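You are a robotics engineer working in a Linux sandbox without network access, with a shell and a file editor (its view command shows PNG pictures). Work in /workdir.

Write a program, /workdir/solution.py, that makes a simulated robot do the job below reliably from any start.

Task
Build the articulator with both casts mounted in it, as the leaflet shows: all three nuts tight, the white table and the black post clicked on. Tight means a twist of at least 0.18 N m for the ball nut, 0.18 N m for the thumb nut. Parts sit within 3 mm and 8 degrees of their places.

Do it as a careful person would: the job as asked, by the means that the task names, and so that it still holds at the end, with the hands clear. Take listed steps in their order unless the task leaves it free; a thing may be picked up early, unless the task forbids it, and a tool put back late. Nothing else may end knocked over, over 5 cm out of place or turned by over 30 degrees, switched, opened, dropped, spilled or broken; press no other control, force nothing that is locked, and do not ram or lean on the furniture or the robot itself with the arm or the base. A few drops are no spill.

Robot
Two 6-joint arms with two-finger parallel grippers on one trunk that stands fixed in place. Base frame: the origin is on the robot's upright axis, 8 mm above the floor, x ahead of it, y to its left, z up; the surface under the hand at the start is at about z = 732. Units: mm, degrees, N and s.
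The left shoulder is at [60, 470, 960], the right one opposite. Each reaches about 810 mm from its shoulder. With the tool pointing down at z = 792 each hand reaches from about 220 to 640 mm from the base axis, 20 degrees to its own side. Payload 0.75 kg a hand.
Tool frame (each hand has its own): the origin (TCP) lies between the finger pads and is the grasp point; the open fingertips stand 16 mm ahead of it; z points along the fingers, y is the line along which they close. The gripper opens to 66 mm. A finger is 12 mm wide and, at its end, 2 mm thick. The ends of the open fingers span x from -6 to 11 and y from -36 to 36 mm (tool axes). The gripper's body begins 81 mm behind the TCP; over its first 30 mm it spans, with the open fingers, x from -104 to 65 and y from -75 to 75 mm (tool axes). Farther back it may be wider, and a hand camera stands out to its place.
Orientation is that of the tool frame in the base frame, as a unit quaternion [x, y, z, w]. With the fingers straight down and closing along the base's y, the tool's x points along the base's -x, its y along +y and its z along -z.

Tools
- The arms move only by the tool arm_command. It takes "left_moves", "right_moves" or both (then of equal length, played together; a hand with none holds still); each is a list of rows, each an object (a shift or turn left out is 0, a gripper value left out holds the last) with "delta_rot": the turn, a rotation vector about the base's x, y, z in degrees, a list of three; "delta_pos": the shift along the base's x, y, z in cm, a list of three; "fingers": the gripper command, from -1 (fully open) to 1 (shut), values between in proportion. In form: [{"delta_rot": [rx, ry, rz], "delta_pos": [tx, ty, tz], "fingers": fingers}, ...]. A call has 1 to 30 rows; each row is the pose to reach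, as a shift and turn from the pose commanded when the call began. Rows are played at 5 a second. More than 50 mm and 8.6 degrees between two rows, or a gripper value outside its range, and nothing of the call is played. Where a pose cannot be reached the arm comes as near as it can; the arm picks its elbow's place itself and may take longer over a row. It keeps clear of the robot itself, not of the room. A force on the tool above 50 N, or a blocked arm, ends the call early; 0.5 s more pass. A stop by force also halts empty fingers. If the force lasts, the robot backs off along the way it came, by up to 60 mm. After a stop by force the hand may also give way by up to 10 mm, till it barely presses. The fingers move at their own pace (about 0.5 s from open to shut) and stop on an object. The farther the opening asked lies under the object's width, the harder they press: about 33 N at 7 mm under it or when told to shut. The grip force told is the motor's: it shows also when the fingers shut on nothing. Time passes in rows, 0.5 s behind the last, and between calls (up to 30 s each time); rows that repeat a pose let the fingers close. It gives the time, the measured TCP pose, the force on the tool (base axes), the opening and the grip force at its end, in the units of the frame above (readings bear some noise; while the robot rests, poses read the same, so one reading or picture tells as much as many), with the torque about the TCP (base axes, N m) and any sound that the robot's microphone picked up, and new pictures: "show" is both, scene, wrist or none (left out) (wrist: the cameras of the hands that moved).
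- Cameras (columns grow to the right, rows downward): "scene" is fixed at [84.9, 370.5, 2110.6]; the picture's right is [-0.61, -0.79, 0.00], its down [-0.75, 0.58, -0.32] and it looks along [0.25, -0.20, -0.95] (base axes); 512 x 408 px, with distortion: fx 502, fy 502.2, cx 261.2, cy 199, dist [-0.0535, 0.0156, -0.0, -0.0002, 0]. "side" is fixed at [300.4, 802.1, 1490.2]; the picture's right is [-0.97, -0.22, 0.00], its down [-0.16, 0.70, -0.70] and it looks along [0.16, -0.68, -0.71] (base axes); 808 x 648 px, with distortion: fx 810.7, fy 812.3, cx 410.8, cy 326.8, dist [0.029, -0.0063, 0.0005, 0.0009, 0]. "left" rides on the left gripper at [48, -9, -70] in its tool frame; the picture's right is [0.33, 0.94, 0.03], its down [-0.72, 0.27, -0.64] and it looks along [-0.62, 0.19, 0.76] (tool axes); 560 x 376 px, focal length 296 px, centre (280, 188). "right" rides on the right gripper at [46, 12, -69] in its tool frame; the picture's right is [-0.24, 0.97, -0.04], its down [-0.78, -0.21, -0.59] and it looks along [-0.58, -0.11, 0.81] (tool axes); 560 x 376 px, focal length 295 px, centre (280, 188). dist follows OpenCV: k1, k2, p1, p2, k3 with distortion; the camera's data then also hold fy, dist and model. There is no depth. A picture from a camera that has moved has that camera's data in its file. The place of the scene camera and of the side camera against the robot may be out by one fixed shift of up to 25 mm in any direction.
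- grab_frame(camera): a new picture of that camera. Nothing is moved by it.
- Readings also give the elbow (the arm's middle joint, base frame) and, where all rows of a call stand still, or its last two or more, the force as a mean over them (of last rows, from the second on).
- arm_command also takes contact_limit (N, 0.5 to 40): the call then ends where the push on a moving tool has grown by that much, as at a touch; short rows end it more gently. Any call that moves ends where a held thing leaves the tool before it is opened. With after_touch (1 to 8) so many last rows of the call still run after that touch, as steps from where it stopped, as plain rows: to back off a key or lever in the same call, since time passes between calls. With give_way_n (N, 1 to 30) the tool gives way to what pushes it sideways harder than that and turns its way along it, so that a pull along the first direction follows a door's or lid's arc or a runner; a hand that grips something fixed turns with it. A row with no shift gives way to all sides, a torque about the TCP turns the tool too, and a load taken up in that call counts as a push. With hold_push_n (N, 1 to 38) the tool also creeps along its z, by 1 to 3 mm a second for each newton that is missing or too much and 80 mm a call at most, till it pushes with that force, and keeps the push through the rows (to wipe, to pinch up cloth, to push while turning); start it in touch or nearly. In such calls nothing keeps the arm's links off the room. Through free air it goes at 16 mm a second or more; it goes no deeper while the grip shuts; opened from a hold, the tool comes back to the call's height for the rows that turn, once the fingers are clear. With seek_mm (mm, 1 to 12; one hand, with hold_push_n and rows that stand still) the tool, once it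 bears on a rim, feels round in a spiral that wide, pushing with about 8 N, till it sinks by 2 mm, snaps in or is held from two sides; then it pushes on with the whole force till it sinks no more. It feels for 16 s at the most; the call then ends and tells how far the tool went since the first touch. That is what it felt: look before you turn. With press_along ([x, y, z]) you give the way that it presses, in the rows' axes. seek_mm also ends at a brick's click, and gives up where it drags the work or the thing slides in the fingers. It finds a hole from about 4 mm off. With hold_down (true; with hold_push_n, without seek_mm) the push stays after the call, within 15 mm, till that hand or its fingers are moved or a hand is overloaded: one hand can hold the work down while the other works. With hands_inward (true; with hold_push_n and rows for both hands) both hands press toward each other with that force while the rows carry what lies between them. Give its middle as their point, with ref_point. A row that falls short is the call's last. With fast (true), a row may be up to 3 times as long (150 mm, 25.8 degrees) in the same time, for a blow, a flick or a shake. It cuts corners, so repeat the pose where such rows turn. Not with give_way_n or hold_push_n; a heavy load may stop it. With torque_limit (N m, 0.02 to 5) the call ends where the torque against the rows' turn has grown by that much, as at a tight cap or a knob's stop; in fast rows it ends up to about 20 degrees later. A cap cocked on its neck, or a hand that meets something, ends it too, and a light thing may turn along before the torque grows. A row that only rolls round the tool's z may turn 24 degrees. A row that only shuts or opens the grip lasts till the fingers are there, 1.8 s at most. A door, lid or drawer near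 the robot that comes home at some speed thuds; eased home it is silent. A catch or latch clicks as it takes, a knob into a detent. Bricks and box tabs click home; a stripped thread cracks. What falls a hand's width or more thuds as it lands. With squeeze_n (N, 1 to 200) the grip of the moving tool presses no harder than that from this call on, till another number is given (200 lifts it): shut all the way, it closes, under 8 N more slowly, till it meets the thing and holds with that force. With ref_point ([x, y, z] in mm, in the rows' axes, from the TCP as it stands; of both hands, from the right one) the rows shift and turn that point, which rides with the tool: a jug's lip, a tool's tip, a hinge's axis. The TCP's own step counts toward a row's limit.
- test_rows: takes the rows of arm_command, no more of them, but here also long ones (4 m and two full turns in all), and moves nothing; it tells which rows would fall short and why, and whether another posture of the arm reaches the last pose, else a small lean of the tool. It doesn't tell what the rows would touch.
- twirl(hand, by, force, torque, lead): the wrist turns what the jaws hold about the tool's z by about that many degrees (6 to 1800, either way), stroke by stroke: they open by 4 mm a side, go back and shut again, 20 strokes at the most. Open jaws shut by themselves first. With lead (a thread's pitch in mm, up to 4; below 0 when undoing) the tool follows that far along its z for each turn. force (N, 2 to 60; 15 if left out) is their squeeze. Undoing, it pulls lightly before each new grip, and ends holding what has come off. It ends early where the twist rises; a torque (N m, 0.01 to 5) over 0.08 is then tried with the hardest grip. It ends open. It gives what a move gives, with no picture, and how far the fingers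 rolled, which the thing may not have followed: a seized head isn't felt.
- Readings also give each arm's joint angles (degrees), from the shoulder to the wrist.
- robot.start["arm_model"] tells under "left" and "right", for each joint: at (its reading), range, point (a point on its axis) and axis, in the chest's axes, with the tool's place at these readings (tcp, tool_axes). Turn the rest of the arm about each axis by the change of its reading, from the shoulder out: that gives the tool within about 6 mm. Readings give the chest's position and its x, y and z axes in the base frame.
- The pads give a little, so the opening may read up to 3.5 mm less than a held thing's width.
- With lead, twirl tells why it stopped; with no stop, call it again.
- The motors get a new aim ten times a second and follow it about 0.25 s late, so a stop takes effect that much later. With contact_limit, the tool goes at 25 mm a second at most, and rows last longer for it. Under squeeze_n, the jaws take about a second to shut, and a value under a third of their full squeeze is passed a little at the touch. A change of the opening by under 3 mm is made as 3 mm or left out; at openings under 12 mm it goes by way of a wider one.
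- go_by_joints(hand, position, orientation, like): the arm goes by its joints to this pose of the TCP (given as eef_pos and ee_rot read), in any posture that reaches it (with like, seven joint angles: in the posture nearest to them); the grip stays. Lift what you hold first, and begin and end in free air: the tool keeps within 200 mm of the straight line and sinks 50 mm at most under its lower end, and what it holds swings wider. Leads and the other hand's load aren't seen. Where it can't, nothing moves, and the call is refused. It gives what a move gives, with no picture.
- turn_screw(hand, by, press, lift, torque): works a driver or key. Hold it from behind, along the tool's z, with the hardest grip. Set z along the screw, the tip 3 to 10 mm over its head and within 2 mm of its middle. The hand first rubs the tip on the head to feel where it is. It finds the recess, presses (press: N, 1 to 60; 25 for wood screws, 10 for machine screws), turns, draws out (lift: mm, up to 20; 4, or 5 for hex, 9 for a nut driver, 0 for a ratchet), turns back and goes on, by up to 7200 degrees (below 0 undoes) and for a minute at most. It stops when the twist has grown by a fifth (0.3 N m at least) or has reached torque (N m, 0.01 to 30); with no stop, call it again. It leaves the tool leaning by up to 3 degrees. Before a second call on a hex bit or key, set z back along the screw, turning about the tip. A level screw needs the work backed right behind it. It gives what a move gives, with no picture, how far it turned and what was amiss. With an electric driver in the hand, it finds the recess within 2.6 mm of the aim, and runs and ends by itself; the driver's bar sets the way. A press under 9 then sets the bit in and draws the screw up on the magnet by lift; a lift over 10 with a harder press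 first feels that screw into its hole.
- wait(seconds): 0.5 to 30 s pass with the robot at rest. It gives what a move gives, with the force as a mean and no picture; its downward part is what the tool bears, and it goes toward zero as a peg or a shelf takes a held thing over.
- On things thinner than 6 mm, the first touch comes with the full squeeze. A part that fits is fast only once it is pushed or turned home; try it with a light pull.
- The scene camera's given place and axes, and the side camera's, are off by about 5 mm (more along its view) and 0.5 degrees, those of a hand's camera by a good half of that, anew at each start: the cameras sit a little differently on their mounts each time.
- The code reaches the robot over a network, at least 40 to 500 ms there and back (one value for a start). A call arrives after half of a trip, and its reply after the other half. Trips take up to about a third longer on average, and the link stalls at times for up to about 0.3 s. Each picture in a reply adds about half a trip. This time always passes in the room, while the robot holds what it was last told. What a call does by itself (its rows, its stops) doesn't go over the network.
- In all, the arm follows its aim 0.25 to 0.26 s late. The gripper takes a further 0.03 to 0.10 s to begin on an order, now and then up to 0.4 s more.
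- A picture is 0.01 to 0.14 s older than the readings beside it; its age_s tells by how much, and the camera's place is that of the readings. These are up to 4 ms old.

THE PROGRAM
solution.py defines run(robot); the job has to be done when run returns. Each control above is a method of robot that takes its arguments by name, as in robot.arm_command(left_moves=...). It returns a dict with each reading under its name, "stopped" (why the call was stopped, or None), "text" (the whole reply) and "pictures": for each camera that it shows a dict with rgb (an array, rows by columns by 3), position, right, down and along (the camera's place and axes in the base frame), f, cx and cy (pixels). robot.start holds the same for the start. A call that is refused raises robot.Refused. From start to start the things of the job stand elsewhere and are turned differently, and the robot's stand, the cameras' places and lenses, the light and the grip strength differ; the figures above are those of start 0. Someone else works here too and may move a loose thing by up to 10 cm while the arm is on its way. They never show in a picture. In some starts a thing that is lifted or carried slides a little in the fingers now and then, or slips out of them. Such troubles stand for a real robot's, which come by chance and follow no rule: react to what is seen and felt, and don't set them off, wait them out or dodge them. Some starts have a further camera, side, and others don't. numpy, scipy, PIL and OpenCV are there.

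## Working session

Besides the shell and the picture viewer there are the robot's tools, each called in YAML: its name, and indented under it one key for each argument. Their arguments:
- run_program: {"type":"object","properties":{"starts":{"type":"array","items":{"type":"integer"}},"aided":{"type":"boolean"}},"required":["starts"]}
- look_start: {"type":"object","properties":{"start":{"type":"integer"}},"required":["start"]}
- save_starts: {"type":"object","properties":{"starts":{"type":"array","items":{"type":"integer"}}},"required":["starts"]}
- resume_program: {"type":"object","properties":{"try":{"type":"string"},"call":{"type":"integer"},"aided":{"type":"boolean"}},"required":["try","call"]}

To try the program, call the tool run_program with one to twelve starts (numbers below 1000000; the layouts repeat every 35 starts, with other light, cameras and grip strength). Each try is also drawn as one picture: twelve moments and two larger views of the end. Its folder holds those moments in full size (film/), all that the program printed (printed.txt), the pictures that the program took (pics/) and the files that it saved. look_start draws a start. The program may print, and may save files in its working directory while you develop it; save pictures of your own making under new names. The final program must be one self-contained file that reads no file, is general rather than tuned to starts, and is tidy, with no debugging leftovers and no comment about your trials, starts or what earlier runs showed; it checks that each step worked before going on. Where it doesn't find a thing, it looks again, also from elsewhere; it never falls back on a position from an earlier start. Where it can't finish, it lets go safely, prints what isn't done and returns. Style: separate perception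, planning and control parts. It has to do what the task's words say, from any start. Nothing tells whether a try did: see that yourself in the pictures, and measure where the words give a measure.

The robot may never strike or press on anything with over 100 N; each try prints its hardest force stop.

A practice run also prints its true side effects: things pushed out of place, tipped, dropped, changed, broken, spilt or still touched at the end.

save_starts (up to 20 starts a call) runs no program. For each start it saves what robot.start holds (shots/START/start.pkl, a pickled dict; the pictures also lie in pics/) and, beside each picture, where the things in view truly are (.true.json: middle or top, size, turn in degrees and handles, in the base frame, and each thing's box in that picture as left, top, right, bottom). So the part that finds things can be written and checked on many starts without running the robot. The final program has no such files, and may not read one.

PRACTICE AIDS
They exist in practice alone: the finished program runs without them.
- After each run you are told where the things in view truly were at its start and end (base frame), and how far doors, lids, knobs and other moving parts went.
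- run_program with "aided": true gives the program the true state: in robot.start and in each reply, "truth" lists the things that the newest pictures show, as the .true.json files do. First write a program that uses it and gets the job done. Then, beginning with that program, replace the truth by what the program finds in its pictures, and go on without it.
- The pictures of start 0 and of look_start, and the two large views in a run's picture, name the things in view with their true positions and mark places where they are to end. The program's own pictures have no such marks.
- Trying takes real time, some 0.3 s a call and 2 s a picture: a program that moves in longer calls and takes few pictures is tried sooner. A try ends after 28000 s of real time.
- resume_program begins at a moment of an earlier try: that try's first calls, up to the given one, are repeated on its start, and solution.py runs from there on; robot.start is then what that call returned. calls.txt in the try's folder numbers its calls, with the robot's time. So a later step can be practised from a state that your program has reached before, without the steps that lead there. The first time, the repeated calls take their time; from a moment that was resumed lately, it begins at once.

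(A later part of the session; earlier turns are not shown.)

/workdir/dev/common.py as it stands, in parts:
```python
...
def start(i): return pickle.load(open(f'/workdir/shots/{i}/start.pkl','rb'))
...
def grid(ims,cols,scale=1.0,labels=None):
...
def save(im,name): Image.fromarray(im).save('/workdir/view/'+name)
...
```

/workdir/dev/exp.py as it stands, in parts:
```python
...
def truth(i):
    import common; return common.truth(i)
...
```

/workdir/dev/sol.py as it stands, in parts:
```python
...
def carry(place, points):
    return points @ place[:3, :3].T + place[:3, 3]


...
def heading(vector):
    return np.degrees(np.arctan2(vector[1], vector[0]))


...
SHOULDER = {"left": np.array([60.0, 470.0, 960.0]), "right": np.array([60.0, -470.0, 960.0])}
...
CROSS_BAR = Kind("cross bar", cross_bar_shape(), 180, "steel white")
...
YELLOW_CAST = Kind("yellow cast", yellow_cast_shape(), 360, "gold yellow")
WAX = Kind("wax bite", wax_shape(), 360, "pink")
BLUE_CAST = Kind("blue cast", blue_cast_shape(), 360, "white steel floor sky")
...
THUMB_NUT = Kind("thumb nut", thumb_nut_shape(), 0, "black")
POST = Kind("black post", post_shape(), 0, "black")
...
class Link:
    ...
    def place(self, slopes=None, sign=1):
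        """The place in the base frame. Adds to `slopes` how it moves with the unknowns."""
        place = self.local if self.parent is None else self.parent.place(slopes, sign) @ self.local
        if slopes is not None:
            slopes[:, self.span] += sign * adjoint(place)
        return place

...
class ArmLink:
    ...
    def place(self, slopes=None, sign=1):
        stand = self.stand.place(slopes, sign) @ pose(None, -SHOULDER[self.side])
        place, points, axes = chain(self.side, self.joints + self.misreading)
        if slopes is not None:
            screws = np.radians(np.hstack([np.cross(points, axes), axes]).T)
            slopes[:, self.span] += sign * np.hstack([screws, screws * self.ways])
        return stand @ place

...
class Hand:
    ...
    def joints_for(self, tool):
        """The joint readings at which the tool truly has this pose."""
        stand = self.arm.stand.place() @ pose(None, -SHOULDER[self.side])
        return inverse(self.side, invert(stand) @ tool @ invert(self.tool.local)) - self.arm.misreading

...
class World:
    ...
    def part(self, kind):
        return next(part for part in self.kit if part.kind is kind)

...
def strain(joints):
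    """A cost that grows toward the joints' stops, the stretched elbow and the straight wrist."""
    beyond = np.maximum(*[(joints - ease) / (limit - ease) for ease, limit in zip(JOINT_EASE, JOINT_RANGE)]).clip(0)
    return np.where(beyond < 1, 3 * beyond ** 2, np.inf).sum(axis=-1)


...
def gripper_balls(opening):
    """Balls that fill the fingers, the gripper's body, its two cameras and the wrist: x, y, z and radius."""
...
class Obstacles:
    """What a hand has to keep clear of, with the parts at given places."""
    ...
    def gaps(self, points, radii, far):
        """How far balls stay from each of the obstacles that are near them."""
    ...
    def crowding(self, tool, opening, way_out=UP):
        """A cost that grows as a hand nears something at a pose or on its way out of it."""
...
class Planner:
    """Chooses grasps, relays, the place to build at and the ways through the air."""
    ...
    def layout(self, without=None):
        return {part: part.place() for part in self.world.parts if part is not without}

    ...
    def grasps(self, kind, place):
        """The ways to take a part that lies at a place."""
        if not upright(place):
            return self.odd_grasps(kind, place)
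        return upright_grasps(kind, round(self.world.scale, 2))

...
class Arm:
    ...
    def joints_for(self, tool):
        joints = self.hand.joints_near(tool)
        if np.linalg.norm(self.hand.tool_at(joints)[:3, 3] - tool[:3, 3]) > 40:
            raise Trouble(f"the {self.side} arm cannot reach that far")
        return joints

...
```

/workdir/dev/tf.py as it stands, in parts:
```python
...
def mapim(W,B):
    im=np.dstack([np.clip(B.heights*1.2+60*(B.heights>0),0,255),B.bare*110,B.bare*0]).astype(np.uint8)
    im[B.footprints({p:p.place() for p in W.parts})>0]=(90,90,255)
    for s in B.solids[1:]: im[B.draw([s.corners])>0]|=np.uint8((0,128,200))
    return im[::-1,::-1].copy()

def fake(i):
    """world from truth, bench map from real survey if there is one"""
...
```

```bash
cd /workdir; cat > lg <<'E'
#!/bin/bash
# lg RUN_START from to [grep -v pattern]
d=$(ls -d /workdir/runs/*$1 | tail -1)
awk -v a=${2:-0} -v b=${3:-9999} '/^ *[0-9]+ /{n=$1} n>=a&&n<=b' $d/log.txt | grep -v "${4:-zzzz}" | sed 's/  */ /g; s/true-bel/d/; s/-0\.0/0/g; s/\.0\([ )]\)/\1/g' | cut -c1-${W:-170}
E
chmod +x lg; ./lg start6 125 999 "^            \|work True\|settle\|let_go\|hover\|insert\|spin True 1[56]\|shut 25\|look ball\|look thumb" | sed 's/bel ([^)]*)//; s/tip([^)]*)//' | awk '!/look/ || /inframe/ || / -?0\.0[0-9] /'
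```

```text
 155 !! stopped in row 7 (left hand): the torque grew by the amount asked; the commanded pose is now the measured one stopped in row 7 (left hand): the torque grew by the
 155 spin False 119 F(-2.7 4.1 -3.3) T-0.14 w24.2 
 155 tighten
 156 press right 20 F(4.2 4.9 25.2) T0.07 w0 
 157 spin True 120 F(0.5 -1.9 -3.2) T0.42 w24.2 
 165 DUMP == ball nut t 431.2 real 608
 165 pick left ball nut lean 0 tilt 0 q [-11. 16. 143. -1. 22. 31.]
 170 screw
 172 touch
 177 press right 20 F(8.1 11.5 25.6) T0.19 w0 
  y166 t1.1 | d (-4.9 4 -0.6) y-173 t1
  y167 t0.5 | d (-4.8 4 0.1) y-172 t2
 187 lower True (0.2 0.5 -0.6) lean 2 tilt 1 F(0.6 1.3 6) T01 w23.8 
 237 !! stopped in row 7 (left hand): the torque grew by the amount asked; the commanded pose is now the measured one stopped in row 7 (left hand): the torque grew by the
 237 spin False 120 F(2.7 -1.6 0.2) T-0.24 w24.2 
 237 tighten
 238 press right 20 F(-3.9 -2.7 26.9) T08 w0 
 239 spin True 123 F(2.2 -3.7 -0.1) T0.32 w24.2 
 247 DUMP == black plate t 632.2 real 898
 247 pick right black plate lean 15 tilt 0 q [ 61. 36. 101. -18. 52. 130.]
 253 shut 52.5 F(0.9 5.4 8.8) T-0.15 w51.5 
  y-180 t0.5 | d (-3.1 3.9 1.9) y-179 t0
 263 lower False (0.3 1.5 5.9) lean 15 tilt 1 F(-6.8 -11.1 10.6) T04 w51.5 
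  y-180 t0.1 | d (-3.2 3.7 2.4) y-179 t1
 265 lower False (0.9 2.2 7.3) lean 16 tilt 0 F(-7.5 -14 12.5) T08 w51.5 
  y180 t0.2 | d (-3.6 3.9 1.7) y-180 t1
 272 lower True (-0.1 0.3 1.1) lean 15 tilt 1 F(-2.5 -6.4 6.3) T07 w51.5 
 275 look black plate 0.18  y-180 t0.4 | d (-3.1 4.3 1.1) y-179 t0 inframe (0 1.1 14.9) loc (-0.2 -0.1 14.4)
 275 DUMP == white table t 687.6 real 952
 275 pick left white table lean -8 tilt 0 q [-45. 23. 127. -1. 39. -3.]
 280 shut 29.3 F(1 -2.4 3.5) T0.02 w28.1 
  y-75 t0.1 | d (-3.1 3 2) y110 t1
 286 !! heard: snap
 287 lower True (0.3 0.6 1.4) lean -7 tilt 1 F(-2.2 1.8 16.2) T01 w28.1 
 287 push_home
 288 press left 12 F(4.6 -8.6 20.9) T0.03 w28.1 
 289 press left 22 F(0.3 -0.5 27.4) T0 w28.1 
 290 press left 30 F(5.7 -7.7 33.3) T01 w28.1 
 291 press left 36 F(5.6 -6.7 37.4) T01 w28.1 
 294 look white table 0.46  y-75 t0.6 | d (-3.4 4.1 3) y108 t0 inframe (0 -53.5 14.9) loc (0.1 -54.6 13.1)
 294 DUMP == yellow cast t 726.9 real 998
 294 pick right yellow cast lean 8 tilt 10 q [47. 35. 99. -1. 33. 51.]
 299 shut 48.3 F(-0.7 -0.6 1.4) T0.03 w47.6 
  y0 t0.2 | d (-3.1 2.9 2.7) y0 t1
 304 lower True (0.8 1.3 1.2) lean 9 tilt 9 F(-6.9 -15.8 9.8) T0.1 w47.6 
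 307 look yellow cast 0.33  y-0 t0.7 | d (-3.8 3.7 2.5) y0 t0 inframe (0 1 25.4) loc (0.3 0.4 24.1)
 307 DUMP == wax bite t 757.8 real 1032
 307 pick right wax bite lean 14 tilt 5 q [ 45. 28. 113. -20. 46. 146.]
 314 shut 46.5 F(4.5 3.6 -0.2) T0 w46 
  y-0 t0.3 | d (-3.2 2.4 2.3) y0 t1
 324 lower True (-0.2 -0.4 -0.7) lean 16 tilt 4 F(2.8 8.6 10.9) T09 w45.6 
 327 look wax bite 0.23  y1 t1.9 | d (-3.7 2.9 3.2) y0 t0 inframe (0 0.5 58.2) loc (0.1 0.5 55.9)
 327 DUMP == blue cast t 798.4 real 1073
 327 pick right blue cast lean -22 tilt 0 q [ 43. 62. 45. -14. 54. -147.]
 333 shut 47.9 F(-13 -12.4 3) T0.08 w47.2 
 334 look blue cast 0.01  y-164 t1.4 | d (-2.6 4 0.2) y-164 t0
 334 put_down
 336 look blue cast 0.06  y0 t4.7 | d (-1.7 4.1 0.4) y1 t2
 337 look blue cast 0.08  y0 t0.5 | d (-1.7 3.4 0.4) y1 t3
 339 lower True (0.3 0.1 0.3) lean -22 tilt 6 F(-8.6 -8.7 7.8) T0.07 w47.2 
 342 pick right blue cast lean -15 tilt -5 q [ 57. 35. 99. -18. 35. -112.]
 347 shut 47.9 F(-5.3 -7.1 2.6) T07 w47.2 
 348 look blue cast 0.04  y-0 t2.3 | d (-2.4 3.3 -0.2) y0 t0
  y0 t0.1 | d (-3.8 2.9 0.9) y1 t2
 352 lower True (0.9 1.7 1) lean -17 tilt -7 F(3.9 11.3 13.1) T07 w47.2 
 355 look blue cast 0.06  y-1 t0.6 | d (-3.3 2.5 0.9) y0 t0 inframe (1 1.1 64.1) loc (0.9 1.8 63.9)
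 355 DUMP == red plate t 865.6 real 1131
 355 pick right red plate lean 15 tilt 0 q [31. 47. 79. -3. 39. 4.]
 360 shut 52.5 F(0.3 -0.5 2.6) T04 w51.9 
  y180 t0.1 | d (-3.6 2.7 2.2) y-1 t0
 365 lower True (0.5 0.5 -0.7) lean 14 tilt 0 F(0.2 -0.2 4.7) T0.02 w51.9 
 368 look red plate 0.28  y180 t1.3 | d (-3.8 3.5 1.9) y-1 t0 inframe (1 2.1 100.4) loc (1.3 1.9 99.2)
 368 DUMP == upper arm t 894.9 real 1163
 368 pick left upper arm lean 3 tilt 5 q [-19. 27. 114. 1. 35. 43.]
 373 shut 27.3 F(-6.7 2.2 3.1) T0.02 w26.9 
  y-0 t0.1 | d (-3.5 2.4 2.2) y0 t0
 378 lower True (0.1 -0.3 0) lean 0 tilt 0 F(2.5 -1.6 8.2) T01 w26.9 
 381 look upper arm 0.17  y-0 t0.8 | d (-3.5 2.8 2.3) y0 t0 inframe (1 0.4 110.3) loc (1 0.3 108.2)
 381 DUMP == thumb nut t 926 real 1193
 381 pick left thumb nut lean 0 tilt 0 q [-64. 50. 70. -1. 61. 38.]
 388 screw
  y-143 t0.8 | d (-3.1 2.7 2.2) y29 t1
  y-143 t0.2 | d (-3.3 3.4 2.1) y29 t1
 399 lower True (0.1 0.1 -1.3) lean 0 tilt 0 F(1.4 -2.1 3.3) T01 w23.8 
 450 !! stopped in row 26 (left hand): the torque grew by the amount asked; the commanded pose is now the measured one stopped in row 26 (left hand): the torque grew by t
 450 spin False 37 F(4.5 -4.9 2.9) T-0.15 w24.2 
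 450 tighten
 451 spin True 41 F(-2.9 1.6 18) T0.22 w24.2 
 452 spin True 45 F(-4.9 2.6 17.1) T0.24 w24.2 
 453 spin True 49 F(-1 -0.6 19.6) T0.29 w24.2 
 454 spin True 53 F(2.8 -3.7 20) T0.25 w24.2 
 455 spin True 57 F(0.4 -1.1 19) T0.18 w23.8 
 456 spin True 61 F(3.6 -5.4 18) T0.27 w23.4 
 457 spin True 64 F(4.6 -5.2 19.7) T0.42 w23.4 
 460 DUMP == black post t 1116.8 real 1609
 460 pick left black post lean 49 tilt -0 q [-22. 55. 77. -77. 35. 104.]
 465 shut 13 F(0.3 -0.8 2) T-0.1 w12.1 
 466 put_down
 470 lower False (1.3 -1.3 2.6) lean -40 tilt -0 F(-8.3 4.1 10.3) T-0.14 w12.1 
 473 pick left black post lean 0 tilt -0 q [-34. 40. 89. -1. 52. -52.]
 477 shut 13.3 F(-3.5 2.7 2.7) T06 w12.1 
  y-90 t0.5 | d (-4.9 3.4 -0.2) y90 t0
 486 lower False (1.3 -2.1 3.6) lean -0 tilt -0 F(2.3 -3.1 18.4) T05 w12.1 
 486 push_home
 487 press left 12 F(2.2 -1.8 23) T0 w12.1 
 488 !! heard: snap
 488 press left 22 F(2.2 -3 27.9) T0.02 w12.1 
 489 press left 30 F(0.1 -1 33.7) T0 w12.1 
 490 press left 36 F(3.7 -5.6 36.6) T07 w12.1 
 493 look black post 0.18  y-90 t1.1 | d (-3.1 1.8 4.2) y90 t0 inframe (1 54.8 123.2) loc (0.5 55.5 119.9)
 493 DUMP == incisal pin t 1182.4 real 1682
 493 pick left incisal pin lean 0 tilt -0 q [ -37. 16. 110. -1. 56. -136.]
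 498 shut 14.1 F(3.7 -0.9 -0.1) T01 w12.9 
  y75 t0.9 | d (-0.7 2.7 2.3) y-13 t1
 511 lower True (1 -2 1.7) lean -1 tilt -0 F(4.4 -5.7 13.3) T0.02 w12.9 
 514 look incisal pin 0.16  y75 t0.8 | d (-1.9 4.8 2.8) y-13 t1 inframe (1 -54.5 28.3) loc (-0.2 -57.1 27.1)
 514 TROUBLE the incisal pin does not sit right
 514 recover
 514 DUMP == incisal pin t 1231 real 1730
 514 pick left incisal pin lean 1 tilt -0 q [-56. 40. 64. -1. 76. -14.]
 515 look incisal pin 0.16  y75 t1.6 | d (-4.2 3.7 1.3) y-13 t1 inframe (1 -54.5 28.3) loc (3.1 -55.5 28.6)
 516 look incisal pin 0.14  y75 t1.7 | d (-4.1 3.3 1.4) y-13 t1 inframe (1 -54.5 28.3) loc (3.1 -54.7 28.5)
 518 shut 14.1 F(-1.6 4.1 2) T01 w12.9 
  y15 t0.2 | d (-3 3.8 2.1) y-73 t2
 524 lower True (1.6 -0.7 1.6) lean 0 tilt 0 F(5.8 -9.3 13.6) T01 w12.9 
 527 look incisal pin 0.08  y16 t0.1 | d (-3.6 4.9 2.2) y-73 t2 inframe (1 -52.5 28.3) loc (1 -54.7 27.7)
 527 recover
 528 END 15 real 1776
```

```bash
cd /workdir; ./lg start0 | awk '/== cross/{f=1} f' | head -32; echo; ./lg start12 | awk '/== cross/{f=1} f' | grep -v "work True"| head -40; sed -n '20,30p' runs/025_start6/calls.txt | cut -c1-200
```

```text
 77 DUMP == cross bar t 222.3 real 244
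 77 pick left cross bar lean 1 tilt 2 q [-19. 54. 60. -0. 66. -88.]
 78 look cross bar 0.34 bel (575.9 295.4 752.9) y72 t2 | d (5.1 -1.4 0.1) y71 t0
 79 look cross bar 0.31 bel (576 295.5 752.8) y72 t1.1 | d (5 -1.5 0.2) y71 t0
 80 settle (-0.3 0.5 0.9)
 81 shut 21.4 F(-7.6 2.8 3.5) T0 w20.9 tip(575.5 296 751.7)
 82 look cross bar 0.06 bel (575 300 777.6) y72 t3.1 | d (4 -6 2.4) y71 t0
 82 insert
 82 hover
 83 work True bel (391 57 782.8) y0 t0 | d (5 -1 -0.8) y-1 t0 
 bel (389.4 113.8 873.7) y0 t0.5 | d (0.6 -0.8 2.3) y-1 t3
 84 work True bel (391 56.9 782.8) y0 t0 | d (5 -0.9 -0.8) y-1 t0 
 bel (392 111.4 842.6) y0 t0.4 | d (1 -1.4 1.4) y0 t3
 85 settle (-0.4 -0.2 -1.1)
 86 lower False (0.7 -1.1 15.3) lean 2 tilt 1 F(1.5 0 7.9) T0.02 w20.9 tip(388.1 112 835.4)
 87 work True bel (391 57 782.8) y-0 t0 | d (5 -1 -0.8) y-1 t0 
 bel (390.5 113.9 840.4) y0 t0.4 | d (0.5 -0.9 2.6) y0 t2
 91 settle (-0.2 0 0.3)
 92 lower False (1.2 -1.5 15.1) lean 3 tilt 1 F(-4 6.1 6.8) T0.01 w20.9 tip(388.5 111.6 835.4)
 93 work True bel (391 57 782.8) y-0 t0 | d (5 -1 -0.8) y-1 t0 
 bel (390.4 112.9 841.1) y-0 t0.3 | d (0.6 -0.9 2.9) y-1 t2
 95 settle (0.3 -0.4 -0.3)
 96 lower False (0.6 -1.4 15) lean 2 tilt 1 F(0.6 -0.9 6.5) T0.04 w20.9 tip(387.8 111.8 835.5)
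 96 let_go
 99 work False bel (391.1 57 782.8) y-0 t0 | d (4.9 -1 -0.8) y-1 t0
 99 look cross bar -0.19 bel (391.6 111.6 835.4) y-0 t0.6 | d (11.4 -33.6 -82.4) y-11 t180 inframe (6.6 20.3 16) loc (0.5 52.8 96.8)
 99 TROUBLE the cross bar does not sit right
 99 recover
 99 DUMP == cross bar t 266.9 real 285
 99 pick left cross bar lean -0 tilt 1 q [-47. 33. 83. -1. 61. 135.]
 100 look cross bar 09 bel (391.6 111.6 835.4) y-0 t0.6 | d (11.4 -33.6 -82.4) y-11 t180 inframe (6.6 20.3 16) loc (0.5 52.8 96.8)
 100 search

 81 DUMP == cross bar t 211.6 real 220
 81 pick left cross bar lean -22 tilt -8 q [ -26. 62. 45. -23. 61. -104.]
 82 look cross bar 0.48 bel (601.5 122.8 767.5) y86 t3.1 | d (-10.5 -4.8 -1.5) y-95 t0
 83 look cross bar 0.43 bel (601.6 122.6 767.3) y86 t3.2 | d (-10.6 -4.6 -1.3) y-95 t0
 86 settle (0.6 0.4 -1.5)
 87 shut 21.2 F(16.3 -9 -0.1) T0.04 w20.9 tip(602.4 122.1 765.7)
 88 look cross bar 0.19 bel (601.3 122.5 795.5) y86 t3.5 | d (-9.3 -3.5 -0.5) y-94 t0
 88 insert
 88 hover
 bel (266.3 -0.6 882.2) y75 t0.2 | d (-10.3 -2.4 -0.2) y-105 t3
 bel (269.2 -1.3 851.5) y75 t0.2 | d (-10.2 -2.7 0.5) y-105 t4
 96 settle (-0.4 1.5 -1.6)
 98 lower True (-0.2 -0.5 -0.6) lean -23 tilt -4 F(1.6 -1.8 4.2) T-0.12 w20.7 tip(268.7 -4.5 829.5)
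 98 let_go
 101 look cross bar 0.31 bel (269.1 -5.2 829.5) y75 t10.3 | d (-10.1 -1.8 -0.5) y-105 t0 inframe (-0.2 53.8 80.2) loc (-0.9 53 80.1)
 101 TROUBLE the cross bar does not sit right
 101 recover
 106 DUMP == cross bar t 254.3 real 255
 106 pick left cross bar lean 1 tilt -10 q [ -69. 36. 79. 8. 62. -149.]
 107 look cross bar 0.28 bel (269 -4.9 829.5) y75 t9.8 | d (-10 -2.1 -0.5) y-105 t0 inframe (-0.2 53.8 80.2) loc (-0.8 53.1 80.1)
 108 look cross bar 0.24 bel (269.1 -4.7 829.4) y75 t9.5 | d (-10.1 -2.3 -0.4) y-105 t0 inframe (-0.2 53.8 80.2) loc (-0.6 53.2 80)
 109 settle (0.3 -0.3 1.2)
 110 shut 21.2 F(1.4 -7.4 10.6) T04 w21.2 tip(269.8 -5.1 826.6)
 111 look cross bar 0.14 bel (269.6 -4.4 858.3) y75 t9.2 | d (-9.6 -1.6 0.7) y-105 t2
 111 insert
 111 hover
 bel (269.1 -4.9 884.9) y75 t0.9 | d (-10.1 -2.1 1.1) y-105 t7
 bel (267.5 -3.4 851.2) y75 t0.1 | d (-9.5 -2.6 0.8) y-105 t7
 115 settle (-0.1 -0.5 1.3)
 117 lower True (0.3 -0.5 -1.2) lean 0 tilt -1 F(1.7 -3.2 4.7) T0.01 w20.5 tip(268.9 -4.5 827.7)
 117 let_go
 120 look cross bar 0.26 bel (268.6 -3.9 827.1) y75 t2.2 | d (-9.6 -2.1 1.9) y-105 t0 inframe (0.8 54 80.2) loc (0.2 54.6 77.5)
 120 TROUBLE the cross bar does not sit right
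 120 recover
 126 END 2 real 284
20 61.4 s arm_command
21 63.5 s arm_command
22 68.0 s arm_command
23 102.3 s arm_command
24 106.6 s arm_command
25 108.6 s arm_command
26 110.5 s arm_command
27 111.7 s arm_command
28 113.6 s arm_command
29 119.1 s arm_command
30 120.9 s arm_command
```

```bash
cd /workdir; cat > dev/show.py <<'E'
from common import *
import sys
# show.py run_start n n n [run_start n n]
fs=[]
for a in sys.argv[1:]:
    if not a.isdigit(): d=sorted(glob.glob(f'/workdir/runs/*{a}'))[-1]
    else: fs.append(sorted(glob.glob(f'{d}/o{int(a):04d}*'))[-1])
k=float(os.environ.get('K',.5)); save(grid([np.array(Image.open(f)) for f in fs],min(len(fs),3 if k<=.5 else 2),k,[os.path.basename(f) for f in fs]),'a.png')
E
rm -f view/a.png; cd dev; K=.62 python show.py start0 79 82 83 84
```

```text
(no output)
```

View /workdir/view/a.png

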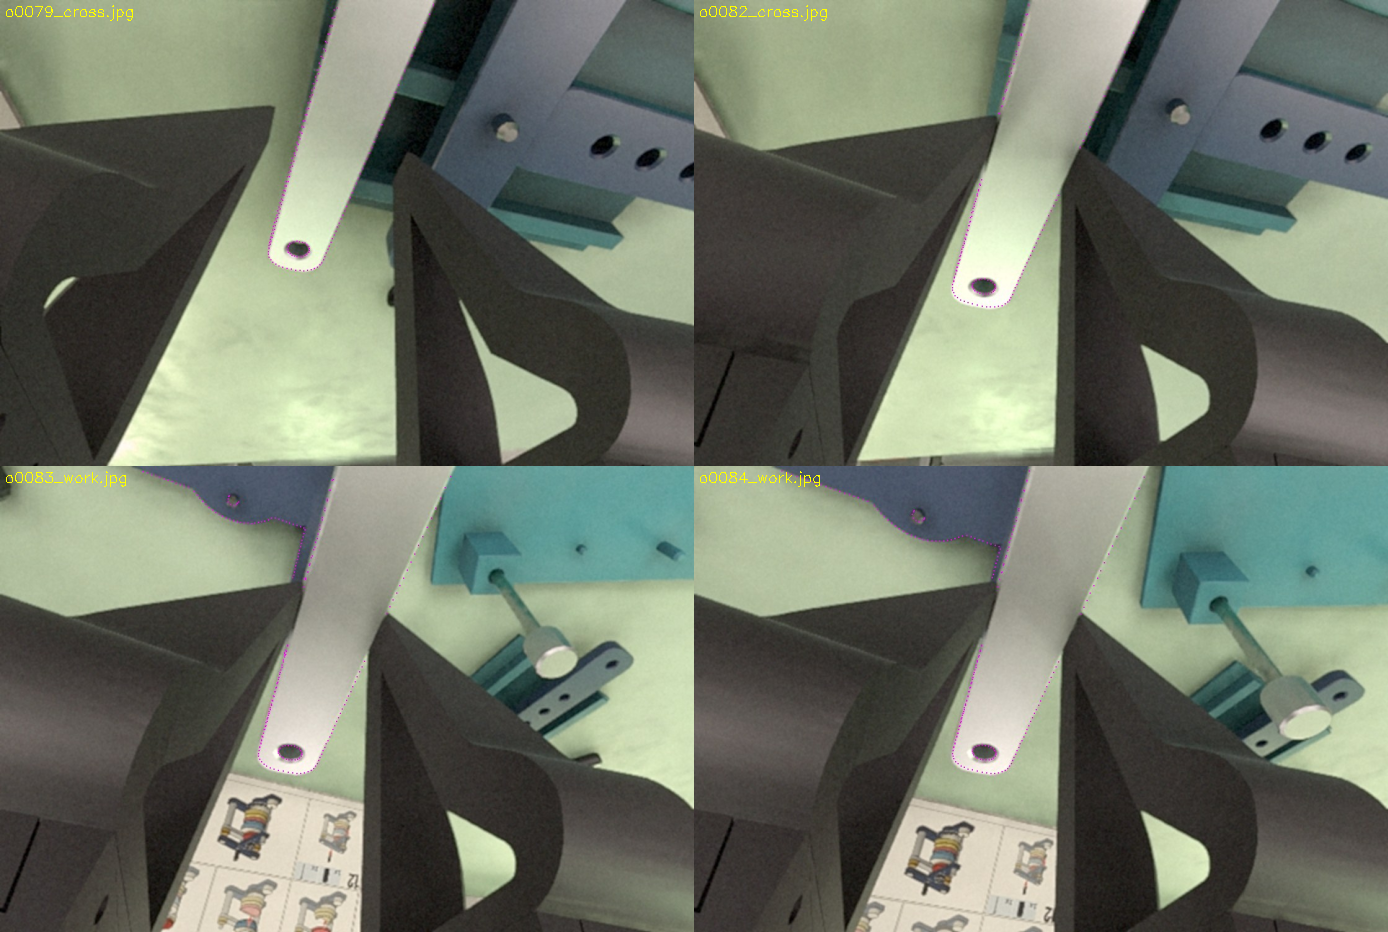

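```bash
cd /workdir; cat dev/mfit.py | head -70; ls runs/025_start6/pics | head -5; du -sh runs/025_start6 runs; df -h /workdir | tail -1; rm -f view/a.png; cd dev; cat > t1.py <<'E'
from common import *
d='/workdir/runs/025_start6/'
fs=[sorted(glob.glob(d+f'o{n:04d}*'))[0] for n in (24,43,48,89,94,275,307,327,334,355,368,381)]
save(grid([np.array(Image.open(f))[:440,300:840] for f in fs],4,.8,[os.path.basename(f) for f in fs]),'a.png')
E
python t1.py
```

```text
# helpers for fitting shape dimensions
from common import *
import sol,kin,inspect,re
from sol import *
from scipy.spatial import cKDTree
def campose(p):
    R=np.array([p['right'],p['down'],p['along']]).T; U,_,Vt=np.linalg.svd(R); return pose(U@Vt,p['position'])
class Model:
    def __init__(s,fn,**fixed):
        s.fn,s.fixed=fn,fixed
        s.d={k:np.array(v.default,float) for k,v in inspect.signature(fn).parameters.items() if k not in fixed}
        s.x=np.concatenate([v.ravel() for v in s.d.values()]); s.x0=s.x.copy(); s.build()
    def kw(s,x):
        o={};i=0
        for k,v in s.d.items(): o[k]=x[i:i+v.size].reshape(v.shape) if v.shape else float(x[i]); i+=v.size
        return o
    def build(s):
        pcs=s.fn(**s.kw(s.x),**s.fixed); s.shape=sh=Shape(pcs); C=np.vstack([p.corners for p in pcs]); off=0; rec=[]
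        for p in pcs:
            a,b,_,_=p.edges(); t=cKDTree(p.corners); ia=t.query(a)[1]+off; ib=t.query(b)[1]+off; off+=len(p.corners)
            n=np.ceil(np.linalg.norm(b-a,axis=1)/Shape.STEP).astype(int)
            r=np.array([(i,j,(k+.5)/m) for i,j,m in zip(ia,ib,n) for k in range(m)])
            P=C[r[:,0].astype(int)]*(1-r[:,2:])+C[r[:,1].astype(int)]*r[:,2:]
            q=sh.sample(p)[0]
            if len(q): rec.append(r[cKDTree(P).query(q)[1]])
        r=np.vstack(rec); D=np.zeros((len(r),3,len(s.x)))
        for k in range(len(s.x)):
            x=s.x.copy(); x[k]+=1e-3; d=(np.vstack([p.corners for p in s.fn(**s.kw(x),**s.fixed)])-C)/1e-3
            D[:,:,k]=d[r[:,0].astype(int)]*(1-r[:,2:])+d[r[:,1].astype(int)]*r[:,2:]
        s.D=D; s.unit=1/np.maximum(np.linalg.norm(D,axis=1).max(0),.5)
    def text(s,x=None,nd=1):
        f=lambda v:'('+', '.join(f(u) for u in v)+')' if np.ndim(v) else str(round(float(v),nd if abs(v)>1.5 else 2))
        return [f'{k}={f(v)}' for k,v in s.kw(s.x if x is None else x).items()]
    def write(s):
        p='/workdir/src/2_shapes.py'; t=open(p).read(); n=s.fn.__name__
        args=[f'{k}={v}' for k,v in s.fixed.items()]+s.text(); lines=[f'def {n}(']
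        for a in args:
            if len(lines[-1])+len(a)>116: lines[-1]=lines[-1].rstrip(); lines.append(' '*(len(n)+5))
            lines[-1]+=a+', '
        open(p,'w').write(re.sub(r'def '+n+r'\(.*?\):\n','\n'.join(lines)[:-2]+'):\n',t,count=1,flags=re.S))
def rows(c,m,win):
    g,cl=c.measure(win+.4); w=c.weights*cl/(1+(g/win)**2)**2*.5
    J=np.einsum('ni,nij->nj',c.normals,c.motion)
    return g,w,J,np.einsum('ni,nik->nk',J[:,:3],m.D[c.index])
def overlay(rgb,pts,size=None,gam=.7,pad=8):
    im=(255*(rgb/255.)**gam).astype(np.uint8); k=1; o=np.zeros(2)
    if size:
        lo,hi=pts.min(0),pts.max(0); k=size/((hi-lo).max()+2*pad); o=size/2-k*(lo+hi)/2
        im=cv2.warpAffine(im,np.array([[k,0,o[0]],[0,k,o[1]]]),(size,size),flags=cv2.INTER_CUBIC)
    u=np.round(pts*k+o).astype(int); u=u[(u>=0).all(1)&(u<np.array(im.shape[1::-1])-1).all(1)]
    im=np.ascontiguousarray(im); im[u[:,1],u[:,0]]=(255,0,255)
    if size: im[u[:,1],u[:,0]+1]=(255,0,255); im[u[:,1]+1,u[:,0]]=(0,255,0)
    return im
000_left.json
000_left.png
000_right.json
000_right.png
000_scene.json
148M	runs/025_start6
1.4G	runs
/dev/vda        252G  3.3G   78G   5% /
```

View /workdir/view/a.png

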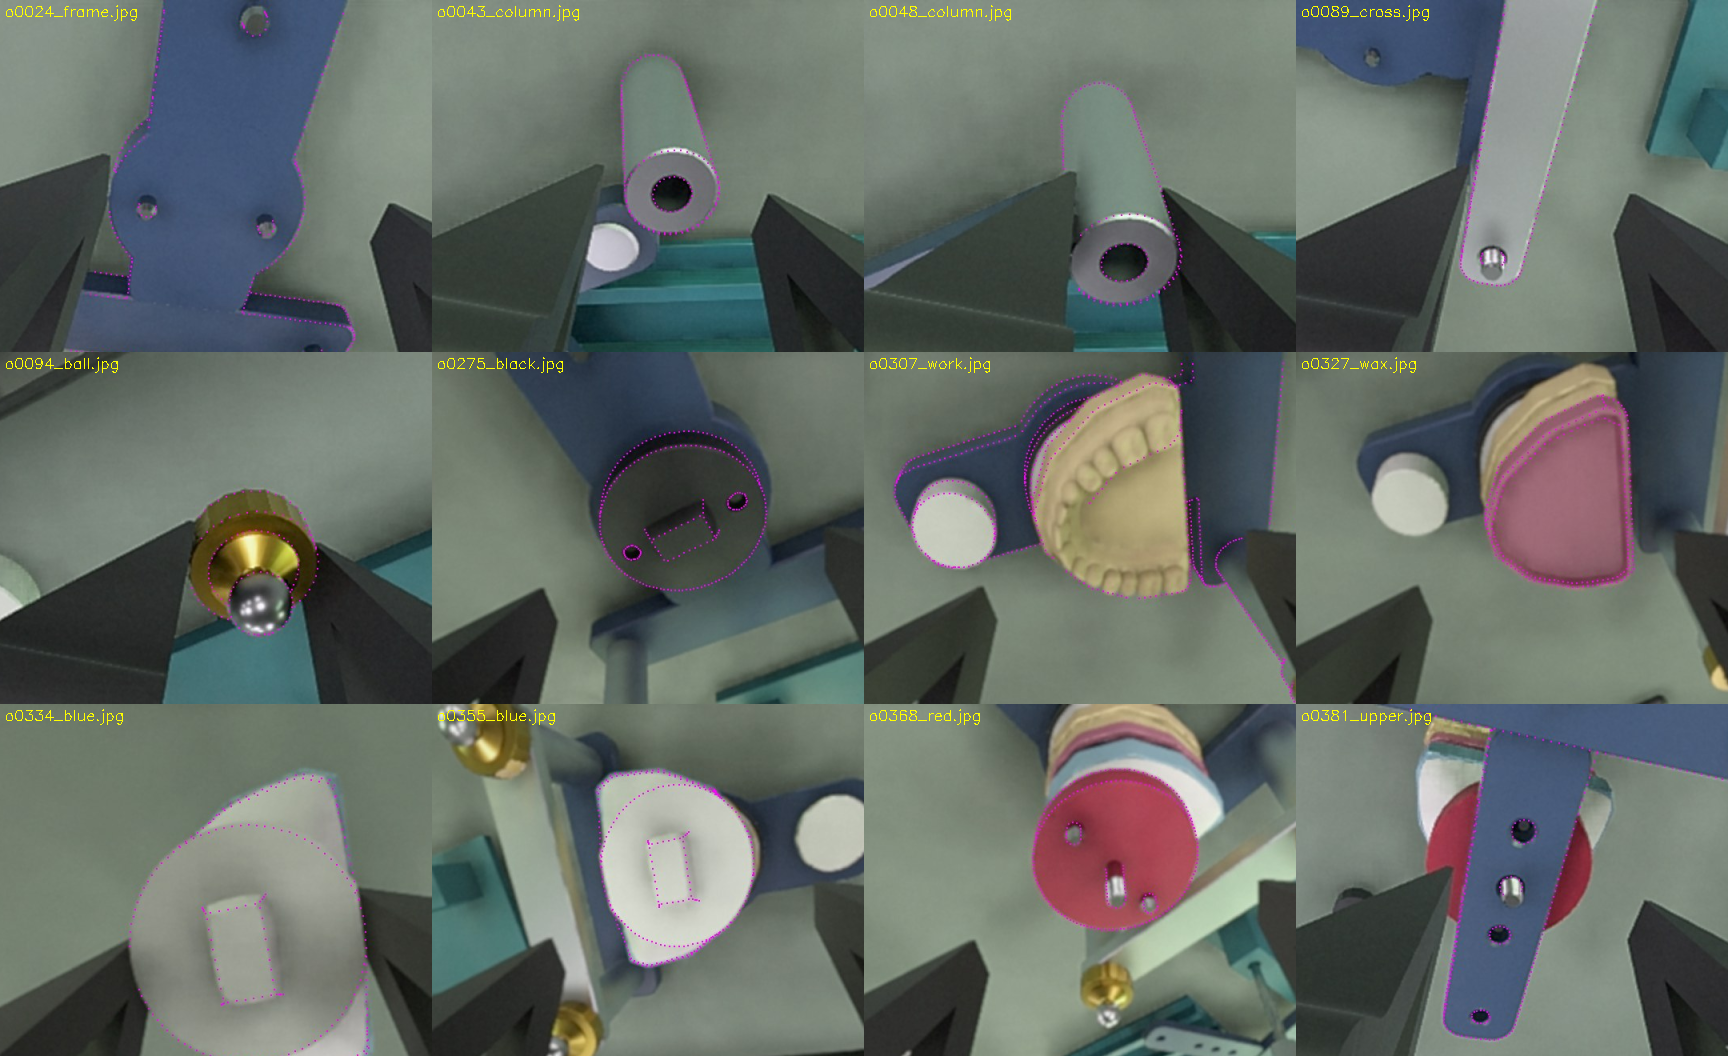

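```bash
cd /workdir; ./lg start6 255 272 "work True" | cut -c1-120; rm -f view/a.png; cd dev; K=.4 python show.py start6 264 266; cat > t1.py <<'E'
from tf import *
from collections import defaultdict
D=defaultdict(list)
for i in range(35):
    for t in common.truth(i):
        if t.get('tilt',0) and t['name']!='prop post': D[t['name']].append((i,int(t['tilt'])))
print(dict(D))
for i,k in ((15,BLUE_CAST),(19,YELLOW_CAST),(30,WAX),(31,THUMB_NUT),(32,THUMB_NUT),(11,POST),(8,CROSS_BAR),(21,CROSS_BAR),(1,CROSS_BAR)):
    W,B=fake(i); P=Planner(W,B); p=W.part(k); S=p.place(); O=Obstacles(B,P.layout(p)); G=P.grasps(k,S); T=np.array([S@g.tool for g in G])
    o=[]
    for side,h in W.hands.items():
        c=strain(h.joints_for(T))+[g.cost for g in G]; ok=np.flatnonzero(c<np.inf)
        if len(ok):
            cr=np.array([O.crowding(T[j],G[j].opening) for j in ok]); j=ok[np.argmin(c[ok]+np.minimum(cr,999))]; bl=gripper_balls(G[j].opening)
            o.append((side,len(ok),round(c[j]),cr.min().round(),O.gaps(carry(T[j],bl[:,:3]),bl[:,3],12).round()))
    print(i,k.name,S[:3,3].round(),round(heading(S[:3,0 if k is not POST else 2])),[round(np.linalg.norm((S[:3,3]-s)[:2])) for s in SHOULDER.values()],o)
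E
python t1.py
```

```text
 bel (348.3 76.9 793) y-180 t0.5 | d (-3.3 3.1 2) y-179 t0
 bel (351.1 79.1 763.1) y-180 t0.5 | d (-3.1 3.9 1.9) y-179 t0
 262 settle (0.6 -0.3 0)
 263 lower False (0.3 1.5 5.9) lean 15 tilt 1 F(-6.8 -11.1 10.6) T04 w51.5 tip(350.8 82.2 755.3)
 bel (350.2 79.3 761.6) y-180 t0.1 | d (-3.2 3.7 2.4) y-179 t1
 264 settle (0 -0.4 0.1)
 265 lower False (0.9 2.2 7.3) lean 16 tilt 0 F(-7.5 -14 12.5) T08 w51.5 tip(351.5 82.9 756.5)
 bel (349.6 79.1 760.3) y180 t0.2 | d (-3.6 3.9 1.7) y-180 t1
 271 settle (-0.2 -0.3 0.8)
 272 lower True (-0.1 0.3 1.1) lean 15 tilt 1 F(-2.5 -6.4 6.3) T07 w51.5 tip(350.5 81.2 750.3)
 272 let_go
{'incisal pin': [(0, 1), (4, 1), (7, 1), (11, 1), (14, 2), (19, 1), (21, 1), (22, 1), (25, 1), (26, 1), (27, 1), (28, 1), (29, 1), (31, 1)], 'upper arm': [(6, 5), (7, 6), (15, 19), (17, 17), (20, 4), (23, 5)]}
15 blue cast [ 724. -207.  739.] -84 [948, 714] []
19 yellow cast [ 643. -418.  748.] -77 [1062, 585] [('right', 105, 0, np.float64(inf), array([ 12., 382., -22.]))]
30 wax bite [ 620. -244.  764.] -25 [907, 604] [('right', 77, 0, np.float64(inf), array([  2., 321., -25.]))]
31 thumb nut [203.  12. 742.] -98 [480, 503] [('left', 237, 0, np.float64(0.0), array([  5.,   7., 279.,   6.])), ('right', 227, 0, np.float64(0.0), array([  5.,   7., 279.,   6.]))]
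32 thumb nut [231. -30. 736.] -10 [528, 472] [('left', 209, 0, np.float64(0.0), array([  5.,   6., 278.,   3.])), ('right', 235, 0, np.float64(0.0), array([  5.,   6., 278.,   3.]))]
11 black post [198.  -3. 742.] -38 [493, 487] [('left', 381, 0, np.float64(4.0), array([  2.,   5., 270.,   2.])), ('right', 399, 0, np.float64(4.0), array([  2.,   5., 270.,   2.]))]
8 cross bar [581. 103. 758.] -74 [637, 774] [('left', 428, 1, np.float64(0.0), array([  2., 311.,  37.]))]
21 cross bar [663. 150. 746.] 76 [683, 865] [('left', 195, 13, np.float64(16.0), array([ -5., 376.,  65.,  37.]))]
1 cross bar [624. 126. 748.] -108 [661, 821] [('left', 326, 7, np.float64(3.0), array([ -1., 350.,  85.,  17.]))]
```

View /workdir/view/a.png

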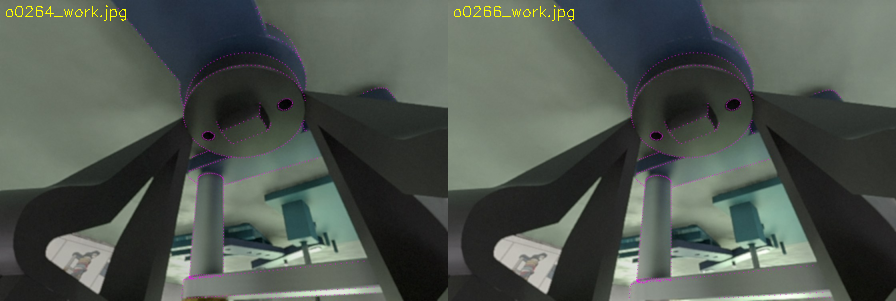

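```bash
cd /workdir; rm -f view/a.png; cd dev; cat > t1.py <<'E'
from tf import *
ims=[]
for i in (15,19,30,31):
    W,B=fake(i); ims+=[common.start(i)['pictures']['side']['rgb'][:520,100:720]]
for i in (15,19,30,31):
    W,B=fake(i); ims+=[cv2.resize(mapim(W,B),None,fx=1.3,fy=1.3)]
save(grid(ims,4,.7)[:600],'a.png')
E
python t1.py
```

```text
(no output)
```

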